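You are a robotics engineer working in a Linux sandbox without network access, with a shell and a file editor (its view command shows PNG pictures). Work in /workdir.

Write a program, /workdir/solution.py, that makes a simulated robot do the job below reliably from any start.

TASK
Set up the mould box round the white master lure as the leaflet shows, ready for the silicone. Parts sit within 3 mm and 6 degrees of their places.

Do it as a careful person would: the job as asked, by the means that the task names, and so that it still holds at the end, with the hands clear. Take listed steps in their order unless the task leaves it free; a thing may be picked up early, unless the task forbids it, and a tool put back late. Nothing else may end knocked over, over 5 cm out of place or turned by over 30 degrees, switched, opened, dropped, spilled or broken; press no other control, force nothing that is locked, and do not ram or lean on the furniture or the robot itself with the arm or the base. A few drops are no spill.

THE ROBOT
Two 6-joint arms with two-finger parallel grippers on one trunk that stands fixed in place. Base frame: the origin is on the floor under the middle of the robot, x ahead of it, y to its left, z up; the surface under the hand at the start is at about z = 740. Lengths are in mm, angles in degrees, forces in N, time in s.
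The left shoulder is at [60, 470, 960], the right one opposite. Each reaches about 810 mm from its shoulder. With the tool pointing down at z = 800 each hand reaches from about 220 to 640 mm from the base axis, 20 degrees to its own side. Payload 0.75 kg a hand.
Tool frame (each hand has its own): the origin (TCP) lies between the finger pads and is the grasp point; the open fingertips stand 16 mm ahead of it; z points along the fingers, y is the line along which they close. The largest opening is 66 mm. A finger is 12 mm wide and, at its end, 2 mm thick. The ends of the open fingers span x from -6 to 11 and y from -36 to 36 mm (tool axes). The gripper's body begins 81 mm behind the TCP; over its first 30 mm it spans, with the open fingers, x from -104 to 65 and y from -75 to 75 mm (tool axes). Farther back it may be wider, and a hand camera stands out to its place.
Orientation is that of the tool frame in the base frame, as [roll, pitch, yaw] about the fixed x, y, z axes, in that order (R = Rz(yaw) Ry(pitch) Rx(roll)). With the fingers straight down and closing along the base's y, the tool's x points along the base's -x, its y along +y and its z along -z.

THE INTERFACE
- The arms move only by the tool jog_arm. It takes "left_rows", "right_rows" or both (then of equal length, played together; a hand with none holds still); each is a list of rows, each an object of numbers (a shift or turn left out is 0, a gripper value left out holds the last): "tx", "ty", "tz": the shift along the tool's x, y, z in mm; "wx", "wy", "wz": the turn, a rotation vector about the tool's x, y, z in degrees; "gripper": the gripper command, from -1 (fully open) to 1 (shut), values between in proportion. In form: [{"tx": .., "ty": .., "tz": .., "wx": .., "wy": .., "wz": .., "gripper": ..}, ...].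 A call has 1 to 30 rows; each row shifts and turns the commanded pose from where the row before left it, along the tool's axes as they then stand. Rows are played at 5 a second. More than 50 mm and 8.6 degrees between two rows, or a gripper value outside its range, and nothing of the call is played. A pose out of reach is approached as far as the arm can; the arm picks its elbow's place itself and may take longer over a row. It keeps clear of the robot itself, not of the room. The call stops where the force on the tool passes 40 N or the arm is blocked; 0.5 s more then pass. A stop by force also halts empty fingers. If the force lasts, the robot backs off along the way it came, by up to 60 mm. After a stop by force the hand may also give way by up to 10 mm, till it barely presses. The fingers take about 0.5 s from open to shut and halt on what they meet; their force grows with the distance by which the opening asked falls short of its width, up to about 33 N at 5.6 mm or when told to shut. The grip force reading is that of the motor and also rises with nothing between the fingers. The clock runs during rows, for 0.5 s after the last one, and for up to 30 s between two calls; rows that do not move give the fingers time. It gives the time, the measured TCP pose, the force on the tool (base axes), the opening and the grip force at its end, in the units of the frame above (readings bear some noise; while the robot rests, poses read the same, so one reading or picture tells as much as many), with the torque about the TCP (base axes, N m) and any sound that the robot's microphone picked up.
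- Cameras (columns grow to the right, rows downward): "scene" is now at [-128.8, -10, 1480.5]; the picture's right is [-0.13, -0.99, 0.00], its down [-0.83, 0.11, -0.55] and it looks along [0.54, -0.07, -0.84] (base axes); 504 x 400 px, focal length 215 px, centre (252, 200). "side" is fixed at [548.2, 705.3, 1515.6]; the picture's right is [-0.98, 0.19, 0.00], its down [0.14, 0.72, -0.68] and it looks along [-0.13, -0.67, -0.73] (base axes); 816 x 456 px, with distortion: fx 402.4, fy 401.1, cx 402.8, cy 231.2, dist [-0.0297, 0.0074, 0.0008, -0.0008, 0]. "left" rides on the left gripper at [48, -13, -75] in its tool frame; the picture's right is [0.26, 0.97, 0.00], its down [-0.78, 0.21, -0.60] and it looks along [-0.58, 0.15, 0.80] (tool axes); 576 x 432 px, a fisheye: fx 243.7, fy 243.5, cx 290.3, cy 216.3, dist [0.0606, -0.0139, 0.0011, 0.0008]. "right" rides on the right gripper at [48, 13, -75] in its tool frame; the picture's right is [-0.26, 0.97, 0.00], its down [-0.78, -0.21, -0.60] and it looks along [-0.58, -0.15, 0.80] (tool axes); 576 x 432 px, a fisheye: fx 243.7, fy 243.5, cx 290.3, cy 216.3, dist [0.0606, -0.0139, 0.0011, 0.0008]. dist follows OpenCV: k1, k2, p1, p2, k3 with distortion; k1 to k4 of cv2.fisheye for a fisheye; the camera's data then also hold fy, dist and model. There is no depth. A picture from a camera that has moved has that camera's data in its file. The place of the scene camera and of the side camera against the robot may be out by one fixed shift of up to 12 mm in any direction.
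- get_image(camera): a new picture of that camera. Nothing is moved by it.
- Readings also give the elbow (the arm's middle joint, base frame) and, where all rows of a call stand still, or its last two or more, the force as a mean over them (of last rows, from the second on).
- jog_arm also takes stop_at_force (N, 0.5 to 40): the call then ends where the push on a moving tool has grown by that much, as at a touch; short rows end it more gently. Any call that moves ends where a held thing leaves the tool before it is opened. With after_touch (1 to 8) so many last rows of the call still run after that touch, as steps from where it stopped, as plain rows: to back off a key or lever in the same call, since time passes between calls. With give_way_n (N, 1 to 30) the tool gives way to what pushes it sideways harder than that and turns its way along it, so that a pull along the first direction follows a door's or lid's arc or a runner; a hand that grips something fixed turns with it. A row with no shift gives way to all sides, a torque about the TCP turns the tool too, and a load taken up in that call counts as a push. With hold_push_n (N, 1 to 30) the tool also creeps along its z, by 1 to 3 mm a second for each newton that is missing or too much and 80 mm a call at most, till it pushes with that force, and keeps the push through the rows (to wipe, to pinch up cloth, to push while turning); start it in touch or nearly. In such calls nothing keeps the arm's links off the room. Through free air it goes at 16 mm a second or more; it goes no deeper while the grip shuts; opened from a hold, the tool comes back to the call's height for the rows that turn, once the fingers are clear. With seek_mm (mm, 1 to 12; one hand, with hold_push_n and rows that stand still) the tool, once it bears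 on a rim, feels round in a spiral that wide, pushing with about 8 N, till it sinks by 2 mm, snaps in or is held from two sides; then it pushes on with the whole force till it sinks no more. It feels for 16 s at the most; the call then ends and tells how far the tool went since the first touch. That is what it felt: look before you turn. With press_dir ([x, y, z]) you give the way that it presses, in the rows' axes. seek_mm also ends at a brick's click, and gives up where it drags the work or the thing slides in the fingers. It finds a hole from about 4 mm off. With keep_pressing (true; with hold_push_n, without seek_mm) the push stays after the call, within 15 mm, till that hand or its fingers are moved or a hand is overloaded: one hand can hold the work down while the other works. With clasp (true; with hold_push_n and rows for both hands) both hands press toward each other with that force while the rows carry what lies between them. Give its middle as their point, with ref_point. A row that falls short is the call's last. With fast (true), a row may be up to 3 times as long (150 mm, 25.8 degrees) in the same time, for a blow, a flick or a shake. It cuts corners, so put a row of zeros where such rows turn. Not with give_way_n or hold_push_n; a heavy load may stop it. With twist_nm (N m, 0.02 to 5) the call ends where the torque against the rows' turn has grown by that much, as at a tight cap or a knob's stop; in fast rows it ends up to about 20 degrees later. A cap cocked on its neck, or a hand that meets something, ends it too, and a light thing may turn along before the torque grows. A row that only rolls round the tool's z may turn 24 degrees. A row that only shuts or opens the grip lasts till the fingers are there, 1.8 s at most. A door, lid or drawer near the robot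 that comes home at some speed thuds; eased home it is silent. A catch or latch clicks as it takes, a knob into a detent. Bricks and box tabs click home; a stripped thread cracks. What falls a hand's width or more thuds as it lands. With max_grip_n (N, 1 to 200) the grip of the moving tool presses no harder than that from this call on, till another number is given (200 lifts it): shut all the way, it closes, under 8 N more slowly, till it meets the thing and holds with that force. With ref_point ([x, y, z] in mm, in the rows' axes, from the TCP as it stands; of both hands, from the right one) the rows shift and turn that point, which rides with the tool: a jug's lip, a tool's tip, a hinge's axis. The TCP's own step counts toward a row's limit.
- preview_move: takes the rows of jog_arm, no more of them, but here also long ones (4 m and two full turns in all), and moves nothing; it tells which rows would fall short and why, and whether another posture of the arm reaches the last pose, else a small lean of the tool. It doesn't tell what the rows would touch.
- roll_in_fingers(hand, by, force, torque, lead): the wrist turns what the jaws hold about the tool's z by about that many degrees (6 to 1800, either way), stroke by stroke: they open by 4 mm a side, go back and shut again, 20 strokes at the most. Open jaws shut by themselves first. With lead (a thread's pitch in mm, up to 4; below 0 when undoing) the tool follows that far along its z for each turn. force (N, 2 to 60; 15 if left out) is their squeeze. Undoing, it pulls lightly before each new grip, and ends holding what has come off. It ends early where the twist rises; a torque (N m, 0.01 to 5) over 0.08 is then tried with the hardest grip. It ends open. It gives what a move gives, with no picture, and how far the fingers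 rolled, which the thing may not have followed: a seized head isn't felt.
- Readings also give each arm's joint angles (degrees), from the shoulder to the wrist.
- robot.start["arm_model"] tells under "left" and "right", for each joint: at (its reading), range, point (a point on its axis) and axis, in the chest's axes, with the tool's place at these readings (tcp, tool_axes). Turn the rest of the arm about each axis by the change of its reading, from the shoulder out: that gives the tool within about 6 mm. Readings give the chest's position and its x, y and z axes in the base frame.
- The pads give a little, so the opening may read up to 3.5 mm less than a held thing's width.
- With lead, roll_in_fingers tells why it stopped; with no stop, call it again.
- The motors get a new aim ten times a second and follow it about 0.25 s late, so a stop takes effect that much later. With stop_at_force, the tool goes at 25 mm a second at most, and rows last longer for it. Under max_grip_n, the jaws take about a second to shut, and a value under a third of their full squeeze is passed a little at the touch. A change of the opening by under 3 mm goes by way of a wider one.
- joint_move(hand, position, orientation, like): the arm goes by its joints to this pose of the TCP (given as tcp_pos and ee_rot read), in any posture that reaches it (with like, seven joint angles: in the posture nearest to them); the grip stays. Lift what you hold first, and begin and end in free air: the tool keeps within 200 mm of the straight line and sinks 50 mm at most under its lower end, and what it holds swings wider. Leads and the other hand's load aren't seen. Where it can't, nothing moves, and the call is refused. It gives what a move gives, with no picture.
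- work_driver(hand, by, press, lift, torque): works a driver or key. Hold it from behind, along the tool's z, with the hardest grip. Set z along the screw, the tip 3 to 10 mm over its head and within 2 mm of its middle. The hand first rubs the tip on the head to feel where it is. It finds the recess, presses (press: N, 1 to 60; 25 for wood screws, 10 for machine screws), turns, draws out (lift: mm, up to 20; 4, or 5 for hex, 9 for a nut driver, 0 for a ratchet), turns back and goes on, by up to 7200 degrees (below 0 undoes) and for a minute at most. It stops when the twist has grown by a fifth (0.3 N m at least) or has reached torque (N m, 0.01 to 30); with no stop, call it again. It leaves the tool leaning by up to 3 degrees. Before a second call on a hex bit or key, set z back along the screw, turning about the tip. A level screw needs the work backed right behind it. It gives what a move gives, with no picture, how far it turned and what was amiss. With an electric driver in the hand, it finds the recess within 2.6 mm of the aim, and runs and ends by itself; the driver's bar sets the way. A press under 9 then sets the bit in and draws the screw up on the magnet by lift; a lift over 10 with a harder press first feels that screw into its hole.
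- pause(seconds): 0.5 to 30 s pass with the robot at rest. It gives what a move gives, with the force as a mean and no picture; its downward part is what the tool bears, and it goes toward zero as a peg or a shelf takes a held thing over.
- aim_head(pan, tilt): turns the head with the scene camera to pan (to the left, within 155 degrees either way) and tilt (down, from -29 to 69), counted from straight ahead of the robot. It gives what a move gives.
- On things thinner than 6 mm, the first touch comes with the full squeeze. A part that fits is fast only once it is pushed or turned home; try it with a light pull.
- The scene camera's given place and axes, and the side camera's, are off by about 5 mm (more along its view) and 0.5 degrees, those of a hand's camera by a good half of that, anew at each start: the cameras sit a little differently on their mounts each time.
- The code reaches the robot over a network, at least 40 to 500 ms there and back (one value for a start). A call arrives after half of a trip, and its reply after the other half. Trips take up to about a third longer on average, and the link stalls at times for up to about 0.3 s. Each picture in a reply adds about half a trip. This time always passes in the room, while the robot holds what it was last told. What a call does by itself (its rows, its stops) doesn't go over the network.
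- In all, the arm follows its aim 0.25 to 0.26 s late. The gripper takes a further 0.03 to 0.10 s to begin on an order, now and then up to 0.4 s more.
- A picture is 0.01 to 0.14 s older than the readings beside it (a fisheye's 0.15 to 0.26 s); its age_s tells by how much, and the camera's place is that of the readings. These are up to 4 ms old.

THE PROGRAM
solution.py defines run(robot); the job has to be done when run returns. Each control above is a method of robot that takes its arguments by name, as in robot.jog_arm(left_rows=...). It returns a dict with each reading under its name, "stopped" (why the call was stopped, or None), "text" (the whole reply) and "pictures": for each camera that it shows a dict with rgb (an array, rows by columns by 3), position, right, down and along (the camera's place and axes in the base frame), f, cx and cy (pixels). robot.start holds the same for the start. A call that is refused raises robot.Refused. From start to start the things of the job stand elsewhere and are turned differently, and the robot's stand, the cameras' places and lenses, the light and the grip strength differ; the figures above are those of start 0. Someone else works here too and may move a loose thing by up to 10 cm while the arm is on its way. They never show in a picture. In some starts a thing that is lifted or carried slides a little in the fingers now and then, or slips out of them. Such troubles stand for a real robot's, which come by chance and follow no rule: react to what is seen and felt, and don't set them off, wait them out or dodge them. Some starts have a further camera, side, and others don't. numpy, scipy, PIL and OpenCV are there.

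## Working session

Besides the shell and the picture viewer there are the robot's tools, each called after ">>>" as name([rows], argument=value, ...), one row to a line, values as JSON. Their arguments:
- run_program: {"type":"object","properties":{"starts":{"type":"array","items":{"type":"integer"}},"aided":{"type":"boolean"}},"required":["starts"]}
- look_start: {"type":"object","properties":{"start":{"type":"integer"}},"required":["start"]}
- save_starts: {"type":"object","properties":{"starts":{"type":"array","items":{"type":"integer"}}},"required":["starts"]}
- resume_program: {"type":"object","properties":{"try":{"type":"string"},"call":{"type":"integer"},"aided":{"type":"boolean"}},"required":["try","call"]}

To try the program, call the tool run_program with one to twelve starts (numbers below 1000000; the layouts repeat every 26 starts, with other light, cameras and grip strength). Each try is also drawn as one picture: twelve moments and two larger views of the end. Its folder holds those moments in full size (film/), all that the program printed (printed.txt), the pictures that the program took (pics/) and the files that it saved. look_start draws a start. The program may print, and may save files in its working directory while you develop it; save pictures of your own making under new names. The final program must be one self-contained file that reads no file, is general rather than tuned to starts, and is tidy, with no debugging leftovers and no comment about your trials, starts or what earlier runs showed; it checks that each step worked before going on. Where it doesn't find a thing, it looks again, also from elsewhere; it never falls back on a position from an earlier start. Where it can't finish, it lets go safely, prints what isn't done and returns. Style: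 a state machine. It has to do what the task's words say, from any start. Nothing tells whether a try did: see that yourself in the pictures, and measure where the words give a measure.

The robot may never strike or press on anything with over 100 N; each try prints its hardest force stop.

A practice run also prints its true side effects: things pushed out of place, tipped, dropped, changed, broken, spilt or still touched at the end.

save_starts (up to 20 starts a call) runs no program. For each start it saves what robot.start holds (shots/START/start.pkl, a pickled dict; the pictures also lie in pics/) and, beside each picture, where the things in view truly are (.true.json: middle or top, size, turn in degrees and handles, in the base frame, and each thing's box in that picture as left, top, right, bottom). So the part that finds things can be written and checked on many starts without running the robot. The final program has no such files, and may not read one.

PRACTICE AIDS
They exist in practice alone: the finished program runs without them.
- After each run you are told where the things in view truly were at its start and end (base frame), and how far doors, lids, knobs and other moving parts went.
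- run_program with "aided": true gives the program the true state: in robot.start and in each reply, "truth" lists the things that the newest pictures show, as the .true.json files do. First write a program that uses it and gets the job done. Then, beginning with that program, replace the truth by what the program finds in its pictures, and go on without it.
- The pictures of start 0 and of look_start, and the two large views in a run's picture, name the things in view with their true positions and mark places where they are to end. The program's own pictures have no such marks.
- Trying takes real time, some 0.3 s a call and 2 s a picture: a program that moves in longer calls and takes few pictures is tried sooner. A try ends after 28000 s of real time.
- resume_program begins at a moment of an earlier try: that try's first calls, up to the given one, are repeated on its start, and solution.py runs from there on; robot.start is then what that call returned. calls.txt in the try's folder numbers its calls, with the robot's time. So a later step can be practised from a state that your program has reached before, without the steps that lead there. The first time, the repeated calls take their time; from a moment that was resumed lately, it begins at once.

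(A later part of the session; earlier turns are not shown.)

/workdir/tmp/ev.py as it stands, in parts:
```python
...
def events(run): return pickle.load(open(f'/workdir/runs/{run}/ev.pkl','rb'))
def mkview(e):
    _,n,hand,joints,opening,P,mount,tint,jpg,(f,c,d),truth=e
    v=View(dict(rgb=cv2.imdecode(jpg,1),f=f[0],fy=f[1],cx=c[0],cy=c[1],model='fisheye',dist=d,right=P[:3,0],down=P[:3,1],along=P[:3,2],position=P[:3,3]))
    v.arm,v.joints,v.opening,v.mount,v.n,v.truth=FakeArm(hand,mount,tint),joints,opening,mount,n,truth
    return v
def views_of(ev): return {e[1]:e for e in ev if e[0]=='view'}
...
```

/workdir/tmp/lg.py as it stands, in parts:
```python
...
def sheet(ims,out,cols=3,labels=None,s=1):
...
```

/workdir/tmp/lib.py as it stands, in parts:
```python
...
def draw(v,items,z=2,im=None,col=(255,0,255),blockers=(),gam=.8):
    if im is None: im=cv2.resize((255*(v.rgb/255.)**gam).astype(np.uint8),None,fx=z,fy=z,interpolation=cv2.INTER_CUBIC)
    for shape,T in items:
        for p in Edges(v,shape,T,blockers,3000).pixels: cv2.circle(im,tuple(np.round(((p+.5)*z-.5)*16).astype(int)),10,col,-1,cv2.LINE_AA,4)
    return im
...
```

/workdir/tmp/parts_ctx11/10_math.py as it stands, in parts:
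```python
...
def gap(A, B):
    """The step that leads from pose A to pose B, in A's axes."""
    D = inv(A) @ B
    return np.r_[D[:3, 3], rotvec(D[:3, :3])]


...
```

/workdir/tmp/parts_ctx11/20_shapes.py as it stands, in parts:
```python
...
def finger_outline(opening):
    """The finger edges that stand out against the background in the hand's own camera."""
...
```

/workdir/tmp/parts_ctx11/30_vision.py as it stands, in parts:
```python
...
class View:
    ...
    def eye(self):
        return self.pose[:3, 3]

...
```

>>> run_program(starts=[53,56,60,21,23,25,76,74], aided=true)

```text
start 53: the program ran to its end; ended at 1810 s after 813 calls; force stops 1, the hardest at 40 N; side effects: none; picture: runs/021_start53/film.png
truly, at the start (base frame, mm): mould plate middle [462.0, -120.0, 751.0], turned 92.0 degrees; parting bed middle [401.0, 276.0, 757.0], turned -100.0 degrees; master lure middle [718.0, 251.0, 749.0], turned 121.0 degrees; sprue wedge middle [449.0, 51.0, 750.0], turned -168.0 degrees; brass key peg middle [628.0, 366.0, 750.0], turned 6.0 degrees; brass key peg middle [530.0, 133.0, 759.0], turned 0.0 degrees; brass key peg middle [368.0, 354.0, 759.0], turned -96.0 degrees; brass key peg middle [457.0, 298.0, 759.0], turned -75.0 degrees; grooved corner post middle [459.0, -323.0, 780.0], turned -26.0 degrees; grooved corner post middle [386.0, -252.0, 753.0], turned 180.0 degrees; grooved corner post middle [633.0, -216.0, 771.0], turned -31.0 degrees; grooved corner post middle [498.0, -565.0, 750.0], turned 178.0 degrees; long mould wall middle [618.0, -413.0, 777.0], turned -90.0 degrees; long mould wall middle [553.0, -413.0, 777.0], turned -90.0 degrees; short mould wall middle [488.0, -358.0, 777.0], turned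 -90.0 degrees; short mould wall middle [488.0, -468.0, 777.0], turned -90.0 degrees
truly, at the end (base frame, mm): mould plate middle [470.0, -119.0, 751.0], turned 91.0 degrees; parting bed middle [470.0, -119.0, 768.0], turned -89.0 degrees; master lure middle [471.0, -109.0, 777.0], turned -90.0 degrees; sprue wedge middle [377.0, -165.0, 754.0], turned -134.0 degrees; brass key peg middle [628.0, 366.0, 750.0], turned 6.0 degrees; brass key peg middle [530.0, 133.0, 759.0], turned 0.0 degrees; brass key peg middle [368.0, 354.0, 759.0], turned -93.0 degrees; brass key peg middle [457.0, 298.0, 759.0], turned -75.0 degrees; grooved corner post middle [459.0, -323.0, 780.0], turned -26.0 degrees; grooved corner post middle [386.0, -252.0, 753.0], turned 180.0 degrees; grooved corner post middle [633.0, -216.0, 771.0], turned -31.0 degrees; grooved corner post middle [498.0, -565.0, 750.0], turned 178.0 degrees; long mould wall middle [618.0, -413.0, 777.0], turned -90.0 degrees; long mould wall middle [553.0, -413.0, 777.0], turned -90.0 degrees; short mould wall middle [488.0, -358.0, 777.0], turned -90.0 degrees; short mould wall middle [488.0, -468.0, 777.0], turned -90.0 degrees
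CHECK: the bed does not sit in its place
CHECK: the bed does not sit in its place
GRASP: the hand was stopped
SEAT: the wedge has slid in the fingers
SEAT: the wedge has slid in the fingers
SEAT: the wedge has slid in the fingers
GRASP: the wedge was not gripped
SEAT: the wedge has slid in the fingers
SEAT: the wedge has slid in the fingers
SEAT: the wedge has slid in the fingers
SEAT: the wedge has slid in the fingers
SEAT: the wedge has slid in the fingers
SEAT: the wedge has slid in the fingers
The wedge is not where it was.
A wedge was not found.
A wedge was not found.
A wedge was not found.
Not done: a wedge is not in its place.
Not done: a peg is not in its place.
Not done: a peg is not in its place.
Not done: a peg is not in its place.
Not done: a peg is not in its place.
Not done: a post is not in its place.
Not done: a post is not in its place.
Not done: a post is not in its place.
Not done: a post is not in its place.
Not done: a long wall is not in its place.
Not done: a long wall is not in its place.
Not done: a short wall is not in its place.
Not done: a short wall is not in its place.
placed 2 clock 1809.9 real 2204 cpu 321 pics 240 MB 371

start 56: the program ran to its end; ended at 1104 s after 543 calls; force stops 0; side effects: none; picture: runs/021_start56/film.png
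truly, at the start (base frame, mm): mould plate middle [496.0, -111.0, 751.0], turned -90.0 degrees; parting bed middle [405.0, 159.0, 757.0], turned 108.0 degrees; master lure middle [511.0, 365.0, 752.0], turned -42.0 degrees; sprue wedge middle [730.0, 339.0, 750.0], turned 156.0 degrees; brass key peg middle [648.0, 39.0, 750.0], turned 174.0 degrees; brass key peg middle [627.0, 275.0, 759.0], turned -128.0 degrees; brass key peg middle [611.0, -119.0, 750.0], turned 101.0 degrees; brass key peg middle [707.0, 235.0, 750.0], turned 104.0 degrees; grooved corner post middle [614.0, -210.0, 771.0], turned 88.0 degrees; grooved corner post middle [352.0, -142.0, 771.0], turned 118.0 degrees; grooved corner post middle [420.0, -241.0, 750.0], turned 11.0 degrees; grooved corner post middle [594.0, -491.0, 780.0], turned -71.0 degrees; long mould wall middle [624.0, -393.0, 777.0], turned -86.0 degrees; long mould wall middle [559.0, -398.0, 777.0], turned -86.0 degrees; short mould wall middle [490.0, -348.0, 777.0], turned -86.0 degrees; short mould wall middle [499.0, -458.0, 777.0], turned -86.0 degrees
truly, at the end (base frame, mm): mould plate middle [496.0, -111.0, 751.0], turned -90.0 degrees; parting bed middle [496.0, -112.0, 768.0], turned 90.0 degrees; master lure middle [496.0, -122.0, 777.0], turned 90.0 degrees; sprue wedge middle [496.0, -28.0, 780.0], turned 89.0 degrees; brass key peg middle [478.0, -190.0, 778.0], turned 100.0 degrees; brass key peg middle [478.0, -46.0, 778.0], turned -158.0 degrees; brass key peg middle [515.0, -191.0, 778.0], turned -176.0 degrees; brass key peg middle [515.0, -46.0, 778.0], turned 79.0 degrees; grooved corner post middle [464.0, -8.0, 782.0], turned 180.0 degrees; grooved corner post middle [528.0, -215.0, 782.0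], turned 90.0 degrees; grooved corner post middle [528.0, -8.0, 782.0], turned 90.0 degrees; grooved corner post middle [463.0, -214.0, 782.0], turned -92.0 degrees; long mould wall middle [464.0, -111.0, 788.0], turned -90.0 degrees; long mould wall middle [529.0, -111.0, 788.0], turned -90.0 degrees; short mould wall middle [497.0, -7.0, 788.0], turned 180.0 degrees; short mould wall middle [497.0, -215.0, 788.0], turned 0.0 degrees
placed 15 clock 1104.1 real 1447 cpu 122 pics 164 MB 374

start 60: the program ran to its end; ended at 1829 s after 975 calls; force stops 0; side effects: mould wall3 is still touched; picture: runs/021_start60/film.png
truly, at the start (base frame, mm): mould plate middle [472.0, -35.0, 751.0], turned -93.0 degrees; parting bed middle [331.0, -25.0, 748.0], turned 75.0 degrees; master lure middle [430.0, 307.0, 758.0], turned -88.0 degrees; sprue wedge middle [374.0, 174.0, 759.0], turned -77.0 degrees; brass key peg middle [380.0, 120.0, 750.0], turned -20.0 degrees; brass key peg middle [355.0, 383.0, 759.0], turned 45.0 degrees; brass key peg middle [487.0, 225.0, 759.0], turned -155.0 degrees; brass key peg middle [457.0, 128.0, 750.0], turned 101.0 degrees; grooved corner post middle [599.0, -56.0, 771.0], turned 148.0 degrees; grooved corner post middle [575.0, -226.0, 771.0], turned 154.0 degrees; grooved corner post middle [408.0, -464.0, 780.0], turned 95.0 degrees; grooved corner post middle [481.0, -522.0, 750.0], turned 4.0 degrees; long mould wall middle [568.0, -363.0, 777.0], turned -90.0 degrees; long mould wall middle [503.0, -363.0, 777.0], turned -90.0 degrees; short mould wall middle [438.0, -308.0, 777.0], turned -90.0 degrees; short mould wall middle [438.0, -418.0, 777.0], turned -90.0 degrees
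truly, at the end (base frame, mm): mould plate middle [472.0, -35.0, 751.0], turned -93.0 degrees; parting bed middle [472.0, -35.0, 768.0], turned -94.0 degrees; master lure middle [473.0, -26.0, 777.0], turned -92.0 degrees; sprue wedge middle [467.0, -118.0, 780.0], turned -94.0 degrees; brass key peg middle [488.0, -101.0, 778.0], turned -119.0 degrees; brass key peg middle [450.0, -100.0, 778.0], turned -79.0 degrees; brass key peg middle [459.0, 46.0, 778.0], turned -169.0 degrees; brass key peg middle [496.0, 43.0, 778.0], turned 109.0 degrees; grooved corner post middle [447.0, 70.0, 782.0], turned 176.0 degrees; grooved corner post middle [434.0, -135.0, 782.0], turned -94.0 degrees; grooved corner post middle [498.0, -140.0, 782.0], turned 86.0 degrees; grooved corner post middle [511.0, 66.0, 782.0], turned 87.0 degrees; long mould wall middle [504.0, -37.0, 788.0], turned -94.0 degrees; long mould wall middle [440.0, -32.0, 788.0], turned -93.0 degrees; short mould wall middle [438.0, -308.0, 777.0], turned -90.0 degrees; short mould wall middle [295.0, -472.0, 920.0], turned -179.0 degrees
The bed is not where it was.
HAND_OVER: there is no clear way for the arm
HAND_OVER: there is no clear way for the arm
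HAND_OVER: there is no clear way for the arm
HAND_OVER: there is no clear way for the arm
HAND_OVER: there is no clear way for the arm
HAND_OVER: there is no clear way for the arm
HAND_OVER: there is no clear way for the arm
HAND_OVER: there is no clear way for the arm
HAND_OVER: there is no clear way for the arm
HAND_OVER: there is no clear way for the arm
HAND_OVER: there is no clear way for the arm
HAND_OVER: there is no clear way for the arm
HAND_OVER: there is no clear way for the arm
HAND_OVER: there is no clear way for the arm
HAND_OVER: there is no clear way for the arm
HAND_OVER: there is no clear way for the arm
HAND_OVER: there is no clear way for the arm
HAND_OVER: there is no clear way for the arm
HAND_OVER: there is no clear way for the arm
HAND_OVER: there is no clear way for the arm
HAND_OVER: there is no clear way for the arm
HAND_OVER: there is no clear way for the arm
HAND_OVER: there is no clear way for the arm
HAND_OVER: there is no clear way for the arm
HAND_OVER: there is no clear way for the arm
HAND_OVER: there is no clear way for the arm
HAND_OVER: there is no clear way for the arm
HAND_OVER: there is no clear way for the arm
Not done: a short wall is not in its place.
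Not done: a short wall is not in its place.
placed 13 clock 1828.5 real 2266 cpu 209 pics 236 MB 370

start 21: the program ran to its end; ended at 1076 s after 645 calls; force stops 0; side effects: none; picture: runs/021_start21/film.png
truly, at the start (base frame, mm): mould plate middle [473.0, -37.0, 751.0], turned 149.0 degrees; parting bed middle [307.0, 286.0, 757.0], turned 85.0 degrees; master lure middle [726.0, 332.0, 749.0], turned -152.0 degrees; sprue wedge middle [457.0, 221.0, 759.0], turned 144.0 degrees; brass key peg middle [405.0, 324.0, 759.0], turned 30.0 degrees; brass key peg middle [423.0, 266.0, 759.0], turned 83.0 degrees; brass key peg middle [612.0, 207.0, 750.0], turned -163.0 degrees; brass key peg middle [505.0, 261.0, 759.0], turned -178.0 degrees; grooved corner post middle [674.0, -365.0, 750.0], turned 73.0 degrees; grooved corner post middle [389.0, -189.0, 771.0], turned -178.0 degrees; grooved corner post middle [279.0, -162.0, 771.0], turned -79.0 degrees; grooved corner post middle [323.0, -223.0, 771.0], turned -171.0 degrees; long mould wall middle [594.0, -347.0, 777.0], turned -88.0 degrees; long mould wall middle [529.0, -349.0, 777.0], turned -88.0 degrees; short mould wall middle [462.0, -297.0, 777.0], turned -88.0 degrees; short mould wall middle [466.0, -407.0, 777.0], turned -88.0 degrees
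truly, at the end (base frame, mm): mould plate middle [473.0, -39.0, 751.0], turned 150.0 degrees; parting bed middle [473.0, -38.0, 768.0], turned -30.0 degrees; master lure middle [466.0, -32.0, 777.0], turned -31.0 degrees; sprue wedge middle [545.0, -80.0, 780.0], turned -31.0 degrees; brass key peg middle [395.0, -16.0, 778.0], turned -116.0 degrees; brass key peg middle [540.0, -56.0, 778.0], turned -110.0 degrees; brass key peg middle [521.0, -88.0, 778.0], turned 100.0 degrees; brass key peg middle [414.0, 18.0, 778.0], turned 94.0 degrees; grooved corner post middle [579.0, -63.0, 782.0], turned 150.0 degrees; grooved corner post middle [400.0, 41.0, 782.0], turned 150.0 degrees; grooved corner post middle [546.0, -119.0, 782.0], turned -120.0 degrees; grooved corner post middle [367.0, -15.0, 782.0], turned -120.0 degrees; long mould wall middle [458.0, -68.0, 788.0], turned 150.0 degrees; long mould wall middle [490.0, -11.0, 788.0], turned -30.0 degrees; short mould wall middle [563.0, -90.0, 788.0], turned -120.0 degrees; short mould wall middle [384.0, 13.0, 788.0], turned -121.0 degrees
placed 15 clock 1075.8 real 1546 cpu 148 pics 186 MB 370

start 23: the program ran to its end; ended at 1005 s after 595 calls; force stops 0; side effects: none; picture: runs/021_start23/film.png
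truly, at the start (base frame, mm): mould plate middle [498.0, -54.0, 751.0], turned -84.0 degrees; parting bed middle [344.0, 257.0, 757.0], turned 123.0 degrees; master lure middle [715.0, 381.0, 749.0], turned -134.0 degrees; sprue wedge middle [566.0, 434.0, 750.0], turned 10.0 degrees; brass key peg middle [510.0, 151.0, 759.0], turned 78.0 degrees; brass key peg middle [513.0, 190.0, 759.0], turned 109.0 degrees; brass key peg middle [586.0, 217.0, 759.0], turned 52.0 degrees; brass key peg middle [340.0, -10.0, 750.0], turned 41.0 degrees; grooved corner post middle [631.0, -249.0, 750.0], turned -171.0 degrees; grooved corner post middle [534.0, -325.0, 780.0], turned -157.0 degrees; grooved corner post middle [333.0, -210.0, 771.0], turned -75.0 degrees; grooved corner post middle [410.0, -480.0, 780.0], turned -38.0 degrees; long mould wall middle [568.0, -363.0, 777.0], turned -90.0 degrees; long mould wall middle [503.0, -363.0, 777.0], turned -90.0 degrees; short mould wall middle [438.0, -308.0, 777.0], turned -90.0 degrees; short mould wall middle [438.0, -418.0, 777.0], turned -90.0 degrees
truly, at the end (base frame, mm): mould plate middle [500.0, -56.0, 751.0], turned -84.0 degrees; parting bed middle [501.0, -56.0, 768.0], turned -84.0 degrees; master lure middle [502.0, -47.0, 777.0], turned -85.0 degrees; sprue wedge middle [509.0, -139.0, 780.0], turned -85.0 degrees; brass key peg middle [511.0, 25.0, 778.0], turned 85.0 degrees; brass key peg middle [489.0, -123.0, 778.0], turned 42.0 degrees; brass key peg middle [474.0, 21.0, 778.0], turned 32.0 degrees; brass key peg middle [527.0, -120.0, 778.0], turned 29.0 degrees; grooved corner post middle [522.0, 50.0, 782.0], turned -174.0 degrees; grooved corner post middle [543.0, -155.0, 782.0],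 turned -174.0 degrees; grooved corner post middle [458.0, 44.0, 782.0], turned 96.0 degrees; grooved corner post middle [478.0, -162.0, 782.0], turned 5.0 degrees; long mould wall middle [533.0, -53.0, 788.0], turned -84.0 degrees; long mould wall middle [468.0, -60.0, 788.0], turned -85.0 degrees; short mould wall middle [512.0, -158.0, 788.0], turned -174.0 degrees; short mould wall middle [491.0, 47.0, 788.0], turned -175.0 degrees
SEAT: the place is out of reach
placed 15 clock 1004.5 real 1348 cpu 128 pics 177 MB 369

start 25: the program ran to its end; ended at 1279 s after 638 calls; force stops 0; side effects: none; picture: runs/021_start25/film.png
truly, at the start (base frame, mm): mould plate middle [504.0, -94.0, 751.0], turned -77.0 degrees; parting bed middle [339.0, -26.0, 748.0], turned -92.0 degrees; master lure middle [458.0, 254.0, 758.0], turned -91.0 degrees; sprue wedge middle [554.0, 80.0, 750.0], turned 116.0 degrees; brass key peg middle [512.0, 72.0, 750.0], turned -17.0 degrees; brass key peg middle [545.0, 376.0, 750.0], turned -150.0 degrees; brass key peg middle [586.0, 289.0, 759.0], turned 59.0 degrees; brass key peg middle [664.0, 174.0, 750.0], turned 95.0 degrees; grooved corner post middle [333.0, -248.0, 771.0], turned 116.0 degrees; grooved corner post middle [431.0, -576.0, 750.0], turned -172.0 degrees; grooved corner post middle [274.0, -253.0, 771.0], turned 81.0 degrees; grooved corner post middle [662.0, -345.0, 771.0], turned 99.0 degrees; long mould wall middle [582.0, -426.0, 777.0], turned -95.0 degrees; long mould wall middle [517.0, -420.0, 777.0], turned -95.0 degrees; short mould wall middle [456.0, -360.0, 777.0], turned -95.0 degrees; short mould wall middle [447.0, -470.0, 777.0], turned -95.0 degrees
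truly, at the end (base frame, mm): mould plate middle [504.0, -94.0, 751.0], turned -77.0 degrees; parting bed middle [504.0, -94.0, 768.0], turned -77.0 degrees; master lure middle [503.0, -85.0, 777.0], turned -76.0 degrees; sprue wedge middle [523.0, -176.0, 780.0], turned -77.0 degrees; brass key peg middle [537.0, -154.0, 778.0], turned -99.0 degrees; brass key peg middle [505.0, -14.0, 778.0], turned -55.0 degrees; brass key peg middle [468.0, -21.0, 778.0], turned -1.0 degrees; brass key peg middle [501.0, -163.0, 778.0], turned 68.0 degrees; grooved corner post middle [560.0, -188.0, 782.0], turned 14.0 degrees; grooved corner post middle [512.0, 14.0, 782.0], turned 103.0 degrees; grooved corner post middle [496.0, -202.0, 782.0], turned 13.0 degrees; grooved corner post middle [450.0, -1.0, 782.0], turned 104.0 degrees; long mould wall middle [536.0, -86.0, 788.0], turned -77.0 degrees; long mould wall middle [473.0, -103.0, 788.0], turned 103.0 degrees; short mould wall middle [481.0, 7.0, 788.0], turned -167.0 degrees; short mould wall middle [528.0, -195.0, 788.0], turned -167.0 degrees
GRASP: the hand was stopped
GRASP: the part is no longer in the fingers
placed 15 clock 1279.2 real 1670 cpu 144 pics 186 MB 368

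start 76: the program ran to its end; ended at 1195 s after 709 calls; force stops 0; side effects: none; picture: runs/021_start76/film.png
truly, at the start (base frame, mm): mould plate middle [552.0, -60.0, 751.0], turned 57.0 degrees; parting bed middle [442.0, 382.0, 757.0], turned -93.0 degrees; master lure middle [527.0, 328.0, 758.0], turned -88.0 degrees; sprue wedge middle [385.0, 10.0, 750.0], turned 61.0 degrees; brass key peg middle [576.0, 364.0, 759.0], turned 156.0 degrees; brass key peg middle [376.0, 123.0, 750.0], turned 112.0 degrees; brass key peg middle [578.0, 333.0, 759.0], turned 67.0 degrees; brass key peg middle [370.0, 54.0, 750.0], turned -83.0 degrees; grooved corner post middle [373.0, -72.0, 771.0], turned -36.0 degrees; grooved corner post middle [367.0, -509.0, 750.0], turned 174.0 degrees; grooved corner post middle [729.0, -291.0, 750.0], turned 105.0 degrees; grooved corner post middle [387.0, -377.0, 780.0], turned 145.0 degrees; long mould wall middle [637.0, -359.0, 777.0], turned -92.0 degrees; long mould wall middle [572.0, -356.0, 777.0], turned -92.0 degrees; short mould wall middle [509.0, -299.0, 777.0], turned -92.0 degrees; short mould wall middle [505.0, -408.0, 777.0], turned -92.0 degrees
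truly, at the end (base frame, mm): mould plate middle [553.0, -60.0, 751.0], turned 57.0 degrees; parting bed middle [553.0, -59.0, 768.0], turned -122.0 degrees; master lure middle [561.0, -53.0, 777.0], turned -123.0 degrees; sprue wedge middle [509.0, -130.0, 780.0], turned -121.0 degrees; brass key peg middle [579.0, 17.0, 778.0], turned -5.0 degrees; brass key peg middle [502.0, -105.0, 778.0], turned 179.0 degrees; brass key peg middle [611.0, -2.0, 778.0], turned 99.0 degrees; brass key peg middle [533.0, -126.0, 778.0], turned -109.0 degrees; grooved corner post middle [470.0, -129.0, 782.0], turned -33.0 degrees; grooved corner post middle [581.0, 45.0, 782.0], turned -33.0 degrees; grooved corner post middle [635.0, 10.0, 782.0], turned 57.0 degrees; grooved corner post middle [524.0, -164.0, 782.0], turned 147.0 degrees; long mould wall middle [581.0, -76.0, 788.0], turned -122.0 degrees; long mould wall middle [526.0, -42.0, 788.0], turned -123.0 degrees; short mould wall middle [498.0, -147.0, 788.0], turned 148.0 degrees; short mould wall middle [608.0, 28.0, 788.0], turned 148.0 degrees
CHECK: the bed does not sit in its place
GRASP: the part is no longer in the fingers
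placed 15 clock 1194.9 real 1593 cpu 165 pics 205 MB 374

start 74: the program ran to its end; ended at 1012 s after 633 calls; force stops 0; side effects: none; picture: runs/021_start74/film.png
truly, at the start (base frame, mm): mould plate middle [538.0, -122.0, 751.0], turned -82.0 degrees; parting bed middle [407.0, 273.0, 756.0], turned 90.0 degrees; master lure middle [677.0, 335.0, 749.0], turned 179.0 degrees; sprue wedge middle [575.0, 339.0, 754.0], turned 66.0 degrees; brass key peg middle [744.0, 224.0, 750.0], turned -150.0 degrees; brass key peg middle [413.0, 7.0, 750.0], turned 67.0 degrees; brass key peg middle [532.0, 255.0, 759.0], turned -179.0 degrees; brass key peg middle [532.0, 103.0, 759.0], turned 96.0 degrees; grooved corner post middle [751.0, -320.0, 750.0], turned 84.0 degrees; grooved corner post middle [652.0, -114.0, 771.0], turned -82.0 degrees; grooved corner post middle [515.0, -518.0, 780.0], turned 54.0 degrees; grooved corner post middle [435.0, -320.0, 780.0], turned 24.0 degrees; long mould wall middle [675.0, -406.0, 777.0], turned -87.0 degrees; long mould wall middle [611.0, -410.0, 777.0], turned -87.0 degrees; short mould wall middle [543.0, -358.0, 777.0], turned -87.0 degrees; short mould wall middle [549.0, -468.0, 777.0], turned -87.0 degrees
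truly, at the end (base frame, mm): mould plate middle [538.0, -122.0, 751.0], turned -82.0 degrees; parting bed middle [538.0, -123.0, 768.0], turned 98.0 degrees; master lure middle [538.0, -132.0, 777.0], turned 99.0 degrees; sprue wedge middle [526.0, -40.0, 780.0], turned 98.0 degrees; brass key peg middle [531.0, -203.0, 778.0], turned 119.0 degrees; brass key peg middle [568.0, -199.0, 778.0], turned 6.0 degrees; brass key peg middle [509.0, -61.0, 778.0], turned 68.0 degrees; brass key peg middle [547.0, -55.0, 778.0], turned 26.0 degrees; grooved corner post middle [491.0, -25.0, 782.0], turned -81.0 degrees; grooved corner post middle [555.0, -15.0, 782.0], turned -82.0 degrees; grooved corner post middle [522.0, -229.0, 782.0], turned 99.0 degrees; grooved corner post middle [585.0, -220.0, 782.0], turned 9.0 degrees; long mould wall middle [506.0, -127.0, 788.0], turned -82.0 degrees; long mould wall middle [570.0, -118.0, 788.0], turned -82.0 degrees; short mould wall middle [554.0, -225.0, 788.0], turned -171.0 degrees; short mould wall middle [524.0, -20.0, 788.0], turned 8.0 degrees
placed 15 clock 1012.0 real 1412 cpu 133 pics 181 MB 378
```

```bash
cd /workdir; awk '$1>80 && $1<760' runs/021_start53/log.txt | cut -c1-215 | grep -v "hover" | head -130
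```

```text
  93.6 c44 SURVEY p18 25 sightings [-1.0  0.5 -0.3  3.5 -0.8 -1.5 -0.0 -0.1  1.8 -0.1 -0.3  0.0  0.1  0.6 -0.7  0.0  0.5 -0.9 -1.5  1.9 -2.3  0.0  0.2  2.9 -0.1 -0.4  0.0  0.2  1.3 -1.3] real 241 2
  93.6 c44    robot [0.0 0.0 0.0] 0.0
  93.6 c44    plate [ 462.6 -124.9  751.2] 91.4
  93.6 c44    parts board [488.1 256.9 749.0] -10.5
  93.6 c44    walls board [ 502.5 -418.6  749.0] -0.4
  93.6 c44    room [ 295.2 -699.0  740.0] -0.3
  93.6 c44    leaflet [727.5 -81.3 740.0] -14.9
  93.6 c44    short wall [ 488 -363  777] t0; short wall [ 487 -473  777] t0; long wall [ 552 -419  777] t0; long wall [ 617 -419  777] t0; bed [404 272 757] t0; lure [722 247 749] t3; wedge [451  47 749] t0; peg [4
  93.6 c44 CHOOSE bed [404.2 272.4 757.3] -> [0.0 0.0] l tilt-40 o66[-35   0  -1]   cpu 49
 127.4 c46 APPROACH GRASP p19 0.93/371 [404.2 272.3 756.6] [401.0, 276.0, 757.0]
 135.8 c54 GRASP p21 hold [-1.4  0.1  0.2 -0.7 -0.2  0.5] 0.95/271 0.95,0.95, o57.6 F 23.1
 141.2 c56   obs p22 [-2.5  1.4 37.5  0.8  1.1 -0.3] 0.90/98 hold [-1.2  0.1 -0.2 -1.3 -0.4  0.1] 0.97/269 0.97,0.97, o57.6 TRUE [-3.0  1.0 37.0] t1
 143.1 c58   obs p23 [-0.4  1.0  8.6  0.1 -0.0 -0.1] 0.94/130 hold [-1.1  0.1 -0.2 -1.3 -0.4  0.0] 0.98/269 0.98,0.98, o57.6 TRUE [-1.0  1.0  9.0] t1
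 144.9 c59     tuck [-3.3 -2.3  9.3 -3.8  2.5  0.0] F [-13.4, 13.5, 1.6] o 57.6 22.7
 146.1 c60     tuck [-2.5 -2.7  4.2 -4.0  1.8 -0.1] F [2.3, -3.3, 2.0] o 57.6 22.6
 148.4 c62     tuck [ 2.1 -1.8  1.1 -4.2  1.0  0.0] F [-11.2, 16.0, 4.4] o 58.1 3.2
 149.4 c63     tuck [ 6.1 -1.4  0.5 -3.8  0.1 -0.8] F [-10.7, 11.6, 8.2] o 58.1 2.9
 150.3 c64     tuck [ 7.8 -0.5  0.3 -3.6 -0.1 -0.9] F [-23.2, 22.9, 9.1] o 58.0 3.0
 151.3 c65     tuck [ 8.7 -0.3 -0.1 -3.7 -0.0 -1.2] F [-21.9, 21.9, 8.3] o 58.0 2.9
 152.5 c66     tuck [ 8.9  0.4 -0.4 -3.7  0.3 -1.3] F [-23.6, 22.2, 8.7] o 58.0 2.1
 154.0 c67     tuck [ 7.4  1.2  2.0  0.0 -0.6  0.1] F [14.4, -15.4, -6.9] o 58.1 3.0
 157.0 c70   judge bed False 0.94/371 [-1.0  1.1  2.9  0.8  2.3  1.0] [3.5 5.2] 0.91/287 TRUE [-1.0  1.0  2.0] t2
 166.7 c73   judge bed False 0.89/399 [-0.8  1.3  1.7  0.5  1.1  1.0] [3.2 3.0] 0.94/266 TRUE [-1.0  1.0  2.0] t2
 166.7 c73 CHECK SETBACK the bed does not sit in its place p25
 168.9 c75 RECOVER CHOOSE p25
 188.1 c81 INSPECT CHOOSE p27
 188.1 c81 CHOOSE bed [ 467.5 -124.2  769.9] -> [0.0 0.0] r tilt1 o66[ 0  0 -1]   cpu 53
 190.9 c83 APPROACH GRASP p28 0.88/315 [ 465.0 -122.2  770.0] [463.0, -121.0, 770.0]
 199.4 c91 GRASP p30 hold [ 0.7 -2.9  2.1 -0.1 -0.1  0.8] 0.86/276 0.51,0.51, o58.0 F 22.9
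 201.8 c93   obs p31 [ 0.3  1.0 43.4  0.1 -0.2  0.1] 0.90/44 hold [ 0.8 -2.9  2.1 -0.1 -0.2  0.8] 0.86/276 0.57,0.56, o58.0 TRUE [-2.0 -3.0 43.0] t1
 203.9 c95   obs p32 [-2.8 -4.0 10.2  0.5 -0.6 -0.2] 0.97/108 hold [ 1.0 -2.9  2.0  0.1 -0.2  0.8] 0.86/276 0.87,0.87, o58.0 TRUE [-3.0 -4.0 10.0] t1
 205.9 c96     tuck [ 3.2 -3.3  9.9 -4.0 -2.0  0.2] F [-10.6, -9.3, -0.1] o 58.0 23.6
 206.9 c97     tuck [ 2.8 -2.4  3.6 -4.0 -2.0  0.2] F [-6.2, -6.2, 2.3] o 58.0 23.1
 209.0 c99     tuck [-0.6 -2.5  1.5 -4.3 -1.5 -0.4] F [-16.6, -17.3, 6.8] o 58.1 2.8
 210.2 c100     tuck [-0.7 -2.0  1.0 -4.0 -1.1 -0.6] F [-4.9, -4.0, 18.2] o 58.0 2.1
 211.3 c101     tuck [-2.1 -0.2  1.2 -4.2 -0.7 -0.8] F [-24.6, -19.7, 11.4] o 58.0 2.4
 212.3 c102     tuck [-4.1  3.0  1.4 -4.0 -0.5 -0.6] F [-25.7, -18.1, 10.9] o 58.0 3.3
 213.5 c103     tuck [-4.3  3.1  1.4 -0.4 -0.1 -0.5] F [9.0, 8.2, -1.0] o 58.1 3.1
 216.6 c106   judge bed False 0.90/300 [-2.0  0.5  0.6  0.2  1.0  0.2] [2.5 1.4] 0.95/156 TRUE [-2.0  1.0  2.0] t3
 220.4 c108   judge bed False 0.81/392 [-1.7  0.4  0.6 -0.2  2.0  0.0] [2.0 1.8] 0.81/271 TRUE [-2.0  1.0  2.0] t3
 220.4 c108 CHECK SETBACK the bed does not sit in its place p34
 222.7 c110 RECOVER CHOOSE p34
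 234.1 c114 INSPECT CHOOSE p36
 234.1 c114 CHOOSE bed [ 473.9 -120.2  768.8] -> [0.0 0.0] r tilt-2 o66[ 0  0 -1]   cpu 57
 238.9 c116 APPROACH GRASP p37 0.89/304 [ 469.1 -120.0  768.7] [468.0, -118.0, 770.0]
 247.8 c124 GRASP p39 hold [-0.3 -3.0  2.6 -1.9  0.6  0.2] 0.83/280 0.57,0.58, o58.0 F 22.8
 250.1 c126   obs p40 [-0.1 -0.3 42.9 -0.2 -0.1 -0.0] 0.87/35 hold [-0.4 -3.0  2.6 -1.7  0.6  0.2] 0.88/280 0.55,0.48, o58.0 TRUE [-3.0  0.0 43.0] t1
 252.2 c128   obs p41 [-5.5 -1.1 10.3  0.6 -0.7  0.3] 0.96/103 hold [-0.3 -3.0  2.5 -1.3  0.5  0.2] 0.87/279 0.54,0.54, o58.0 TRUE [-5.0 -1.0 11.0] t1
 254.2 c129     tuck [ 5.0 -2.0  9.0 -4.2 -2.2 -0.3] F [-12.2, -8.2, 0.1] o 58.0 22.8
 255.4 c130     tuck [ 5.1 -2.5  3.8 -4.2 -2.2 -0.2] F [-1.9, -3.2, 2.1] o 58.0 22.5
 257.7 c132     tuck [-0.6 -1.8  2.2 -3.9 -1.2 -0.5] F [-9.1, -11.2, 4.3] o 58.1 3.1
 258.7 c133     tuck [-1.9  0.1  2.0 -3.7 -0.5 -0.0] F [-10.6, -7.1, 11.6] o 58.3 3.3
 260.2 c134     tuck [-3.3  1.6  2.0 -3.9 -0.5  0.3] F [-17.3, -12.9, 13.2] o 60.2 3.8
 261.3 c135     tuck [-4.0  1.8  1.6  0.0  0.0  0.4] F [7.3, 7.7, 1.2] o 60.2 2.5
 264.4 c138   judge bed True 0.91/297 [ 0.5  0.7 -0.1 -0.1 -0.4 -0.0] [0.9 0.3] 0.95/158 TRUE [1.0 0.0 0.0] t0
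 264.4 c138 CHECK bed CHOOSE p42 0.91/297 TRUE [ 0.7 -0.4  0.0] t0
 264.4 c138 CHOOSE lure [721.7 247.3 748.5] -> [-9.5  2.0] l tilt-35 SKEW[ 17.2   1.6 -24.5] o61[ 4  0 -4] SPOT [381.0  31.8 748.1]  cpu 61
 277.1 c141 APPROACH GRASP p43 0.98/156 [720.3 246.4 748.8] [718.0, 251.0, 749.0]
 289.7 c151    ! jog_arm stopped in row 5 (left hand): the held thing left the tool; the commanded pose is now the measured one left joints allow a turn about the tool's z of: [330.0, -20.0] / stopped in row 5 (left
 289.7 c151 GRASP SETBACK the hand was stopped p44
 294.3 c154 RECOVER CHOOSE p44
 307.4 c159 INSPECT CHOOSE p46
 328.8 c168 SEARCH CHOOSE p49
 328.8 c168 CHOOSE lure [735.9 238.4 750.2] -> [-9.5  2.0] l tilt39 o50[ 4  0 -4] SPOT [ 345.3 -134.9  748.1]  cpu 68
 340.3 c170 APPROACH GRASP p50 0.99/132 [735.1 239.4 748.0] [733.0, 243.0, 749.0]
 349.9 c179 GRASP p52 hold [-0.1 -0.1 -1.4 -0.6  1.3  0.2] 0.90/124 0.91,0.91, o32.3 F 23.0
 355.5 c180 CARRY SET_DOWN l tilt41 o44[ 3 -1 -5] [ 345.3 -134.9  748.1] 
 355.5 c181     look p53 hold [ 0.4  0.1 -0.9 -0.4  0.6  0.5] 0.82/120 0.86,0.87, o32.3
 362.6 c186 SET_DOWN CHECK p53
 362.6 c187 CHECK lure CHOOSE p54 0.84/127 TRUE [ 0.0 -0.3  1.2] t2
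 362.6 c187 CHOOSE lure [ 346.3 -138.3  748.0] -> [-9.5  2.0] r tilt-2 o53[-25   0  -4]   cpu 70
 372.9 c190 APPROACH GRASP p55 0.97/157 [ 347.9 -132.3  747.6] [345.0, -134.0, 749.0]
 383.0 c199 GRASP p57 hold [ 0.0 -2.7  1.4 -0.0  0.4 -0.8] 0.77/146 0.55,0.49, o34.9 F 22.9
 389.9 c201   obs p58 [ 4.8 -0.6 44.2  0.2 -0.1 -0.7] 0.84/390 hold [-0.1 -2.6  1.0  0.1  0.9 -0.8] 0.91/146 0.86,0.84, o34.9 TRUE [ 4.9  0.1 42.9] t2
 391.8 c203   obs p59 [-0.6 -0.5 15.3 -0.8  0.3  0.0] 0.86/389 hold [ 0.0 -2.7  1.3  0.3  0.3 -0.9] 0.95/146 0.68,0.71, o34.9 TRUE [-0.1  0.1 13.9] t1
 395.1 c205     sink  [ 0.1  0.1  9.0 -0.1 -0.2  0.0] F [1.0, -0.8, 14.5]
 395.1 c206   obs p60 [-0.1  0.3  9.0  0.2 -0.4  0.0] 0.86/387 hold [-0.0 -2.7  1.1  0.3  0.4 -0.8] 0.94/146 0.83,0.71, o35.0 TRUE [-0.1  0.1  7.9] t2
 398.6 c209   judge lure True 1.00/119 [-0.4 -0.1  0.5  0.1  3.0 -0.7] [1.3 1.3] 0.88/500 TRUE [-1.1  0.1 -0.1] t2
 403.5 c212   judge lure True 1.00/87 [-0.3  0.7  0.0  0.2  0.3 -0.7] [1.2 0.2] 0.87/467 TRUE [-1.1  0.1 -0.1] t2
 403.5 c212 CHECK lure CHOOSE p62 1.00/87 TRUE [-1.1  0.1 -0.1] t2
 403.5 c212 CHOOSE wedge [450.7  46.6 749.4] -> [83.9  0.0] r tilt-25 o33[2 0 0]   cpu 73
 412.4 c215 APPROACH GRASP p63 0.42/84 [451.1  49.5 749.5] [449.0, 51.0, 750.0]
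 424.5 c224 GRASP p65 hold [ 0.7 -1.0  0.6  0.3  0.1 -0.4] 0.39/105 0.48,0.46,0.43,0.53,0.32,0.44, o17.9 F 22.7
 435.5 c227   obs p66 [ 3.4 -5.6 42.1 -1.2  1.8 -0.8] 0.91/231 hold [ 0.5 -0.7  0.9  0.5 -0.4 -0.1] 0.34/107 0.48,0.56,0.54,0.56,0.38,0.44, o17.9 TRUE [ 1.9 -4.5 42.5] t1
 437.8 c229   obs p67 [-2.1  0.5 14.2 -0.1  0.3  0.3] 0.92/225 hold [ 0.7 -1.1  0.8  0.4 -0.1 -0.2] 0.40/105 0.51,0.55,0.50,0.54,0.33,0.46, o17.9 TRUE [-3.1  0.5 14.5] t2
 441.4 c231     sink  [-1.1 -0.1  6.3 -0.1  0.3  0.1] F [-9.5, -4.5, 8.3]
 441.4 c232   obs p68 [ 0.1  1.4 15.3 -0.0 -0.5 -1.2] 0.91/207 hold [ 5.8  0.4 -6.9 -0.8 -0.1  0.6] 0.32/91 0.53,0.53,0.48,0.53,0.42,0.47, SLID o17.9 TRUE [-2.1  0.5  6.5] t2
 447.9 c236     sink  [ 4.8  0.5 14.4  0.7 -1.3 -0.5] F [1.6, -3.8, 24.6]
 447.9 c237   obs p69 [ 3.2 -0.1 15.4  1.6 -2.1  0.3] 0.92/209 hold [ 5.7 -1.0 -7.8 -1.2  0.8 -0.4] 0.46/104 0.54,0.47,0.52,0.44,0.49,0.43, o17.9 TRUE [ 1.9 -0.5  5.5] t3
 455.3 c241     sink  [ 4.0  0.5 15.2  0.7 -1.1  0.1] F [-3.9, -9.5, 31.8]
 455.3 c242   obs p70 [ 3.9  0.4 15.3  0.6 -1.0  0.1] 0.91/207 hold [ 5.7 -1.0 -8.0 -1.1  0.6 -0.3] 0.45/103 0.52,0.52,0.51,0.55,0.49,0.39, o17.7 TRUE [ 2.9 -0.5  5.5] t3
 455.3 c242 SEAT SETBACK the wedge has slid in the fingers p70
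 460.2 c245 RECOVER CARRY p70
 469.8 c246 CARRY SET_DOWN r tilt-24 o27[  4   1 -10] [ 336.9 -128.6  749.5] 
 469.8 c247     look p71 hold [ 5.6  0.3 -7.5 -1.2 -0.3  0.8] 0.41/112 0.33,0.61,0.65,0.60,0.38,0.50, o17.9
 477.4 c252 SET_DOWN CHECK p71
 477.4 c253 CHECK wedge CHOOSE p72 0.21/62 TRUE [ 0.0 -0.5 -0.3] t0
 488.8 c258 INSPECT CHOOSE p74
 488.8 c258 CHOOSE wedge [ 338.3 -130.4  750.6] -> [83.9  0.0] r tilt2 o33[2 0 0]   cpu 88
 495.5 c260 APPROACH GRASP p75 0.28/76 [ 339.3 -127.8  749.5] [337.0, -127.0, 750.0]
 506.8 c269 GRASP p77 hold [ 0.9 -1.2 -0.3 -0.0 -0.0 -0.4] 0.31/95 0.41,0.41,0.40,0.53,0.42,0.50, o17.3 F 23.2
 513.3 c271   obs p78 [-0.0  4.6 58.8  0.5  0.7 -0.8] 0.92/248 hold [  2.5  -0.1 -14.4  -0.3   0.2   0.5] 0.32/95 0.58,0.62,0.58,0.65,0.34,0.63, SLID o17.3 TRUE [-2.5  2.5 43.5] t1
 515.9 c273   obs p79 [ 1.7  0.9 22.5  0.1  0.2 -0.3] 0.91/188 hold [  2.2  -0.0 -16.1   0.4   0.1   0.8] 0.61/112 0.67,0.68, o17.3 TRUE [-1.5 -1.5  5.5] t1
 515.9 c273 SEAT SETBACK the wedge has slid in the fingers p79
 520.3 c276 RECOVER CARRY p79
 530.6 c277 CARRY SET_DOWN r tilt0 o27[  4   0 -16] [357.9 -28.3 749.5] 
 530.6 c278     look p80 hold [  1.5   0.0 -14.8  -0.2   0.7   1.2] 0.36/112 0.43,0.57,0.44,0.58,0.34,0.54, o17.3
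 538.4 c283 SET_DOWN CHECK p80
 538.4 c284 CHECK wedge CHOOSE p81 0.48/80 TRUE [-5.5  0.9 -0.5] t0
 557.1 c290 INSPECT CHOOSE p83
 557.1 c290 CHOOSE wedge [365.5 -23.5 750.8] -> [83.9  0.0] r tilt1 o33[2 0 0]   cpu 100
 562.4 c292 APPROACH GRASP p84 0.43/60 [365.6 -23.0 749.4] [362.0, -22.0, 750.0]
 574.1 c301 GRASP p86 hold [ 2.1 -0.4  1.0 -0.3  0.2 -0.2] 0.37/103 0.40,0.45,0.43,0.53,0.37,0.53, o18.4 F 23.2
 580.9 c303   obs p87 [  5.0   4.4  56.3 -22.9   0.1  -1.9] 0.91/247 hold [  6.8   0.2  -8.7  -0.6 -23.1   0.7] 0.30/102 0.35,0.38,0.48,0.58,0.31,0.39, SLID o18.4 TRUE [ 3.8  0.5 48.5] t1
 584.3 c305   obs p88 [ 2.1 -1.2 18.7 -0.5  1.2 -1.1] 0.90/188 hold [  6.7   1.6  -8.6   0.5 -23.5   1.5] 0.51/115 0.48,0.49,0.49,0.55,0.47,0.62, o18.4 TRUE [-0.2 -1.5 10.5] t24
 584.3 c305 SEAT SETBACK the wedge has slid in the fingers p88
 589.2 c308 RECOVER CARRY p88
 598.6 c309 CARRY SET_DOWN r tilt-24 o27[  5  -1 -11] [ 379.1 -152.2  749.5] 
 598.6 c310     look p89 hold [  6.7   1.5  -8.6   0.3 -23.5   2.2] 0.44/116 0.47,0.57,0.61,0.58,0.37,0.45, o18.4
 607.1 c315 SET_DOWN CHECK p89
 607.1 c316 CHECK wedge CHOOSE p90 0.49/88 TRUE [1.4 1.5 0.8] t0
 622.2 c321 INSPECT CHOOSE p92
 622.2 c321 CHOOSE wedge [ 374.3 -157.0  749.5] -> [83.9  0.0] r tilt0 o33[2 0 0]   cpu 112
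 626.5 c323 APPROACH GRASP p93 0.71/103 [ 376.9 -154.7  749.4] [374.0, -152.0, 750.0]
 636.5 c330 GRASP SETBACK the wedge was not gripped p94
 640.9 c333 RECOVER CHOOSE p94
 654.1 c339 INSPECT CHOOSE p96
```

```bash
cd /workdir/tmp; cat > m1.py <<'E'
from ev import *
for run in sys.argv[1:]:
    ev=events(run); V=views_of(ev); ims=[]
    for hand,ns in (('left',range(1,7)),('right',range(7,13))):
        last=[e for e in V.values() if e[2]==hand][-1]
        print(run,hand,'told',V[ns[0]][6][:3,3],'cal',last[6][:3,3],gap(V[ns[0]][6],last[6]))
        for n in ns[:3]:
            v=mkview(V[n]); v.arm=None; v.pose=last[6]; ims.append(draw(v,[(finger_outline(v.opening),np.eye(4))],1))
sheet(ims,'a.png',3,['']*6)
E
python3 m1.py 021_start53
```

```text
021_start53 left told [ 48.2 -12.8 -74.5] cal [ 47.74 -15.22 -73.96] [-2.46 -0.47  0.33 -0.04  0.2  -0.32]
021_start53 right told [ 48.2  12.8 -74.5] cal [ 48.78  12.2  -74.17] [-0.73 -0.52  0.02 -0.11  0.63 -0.54]
```

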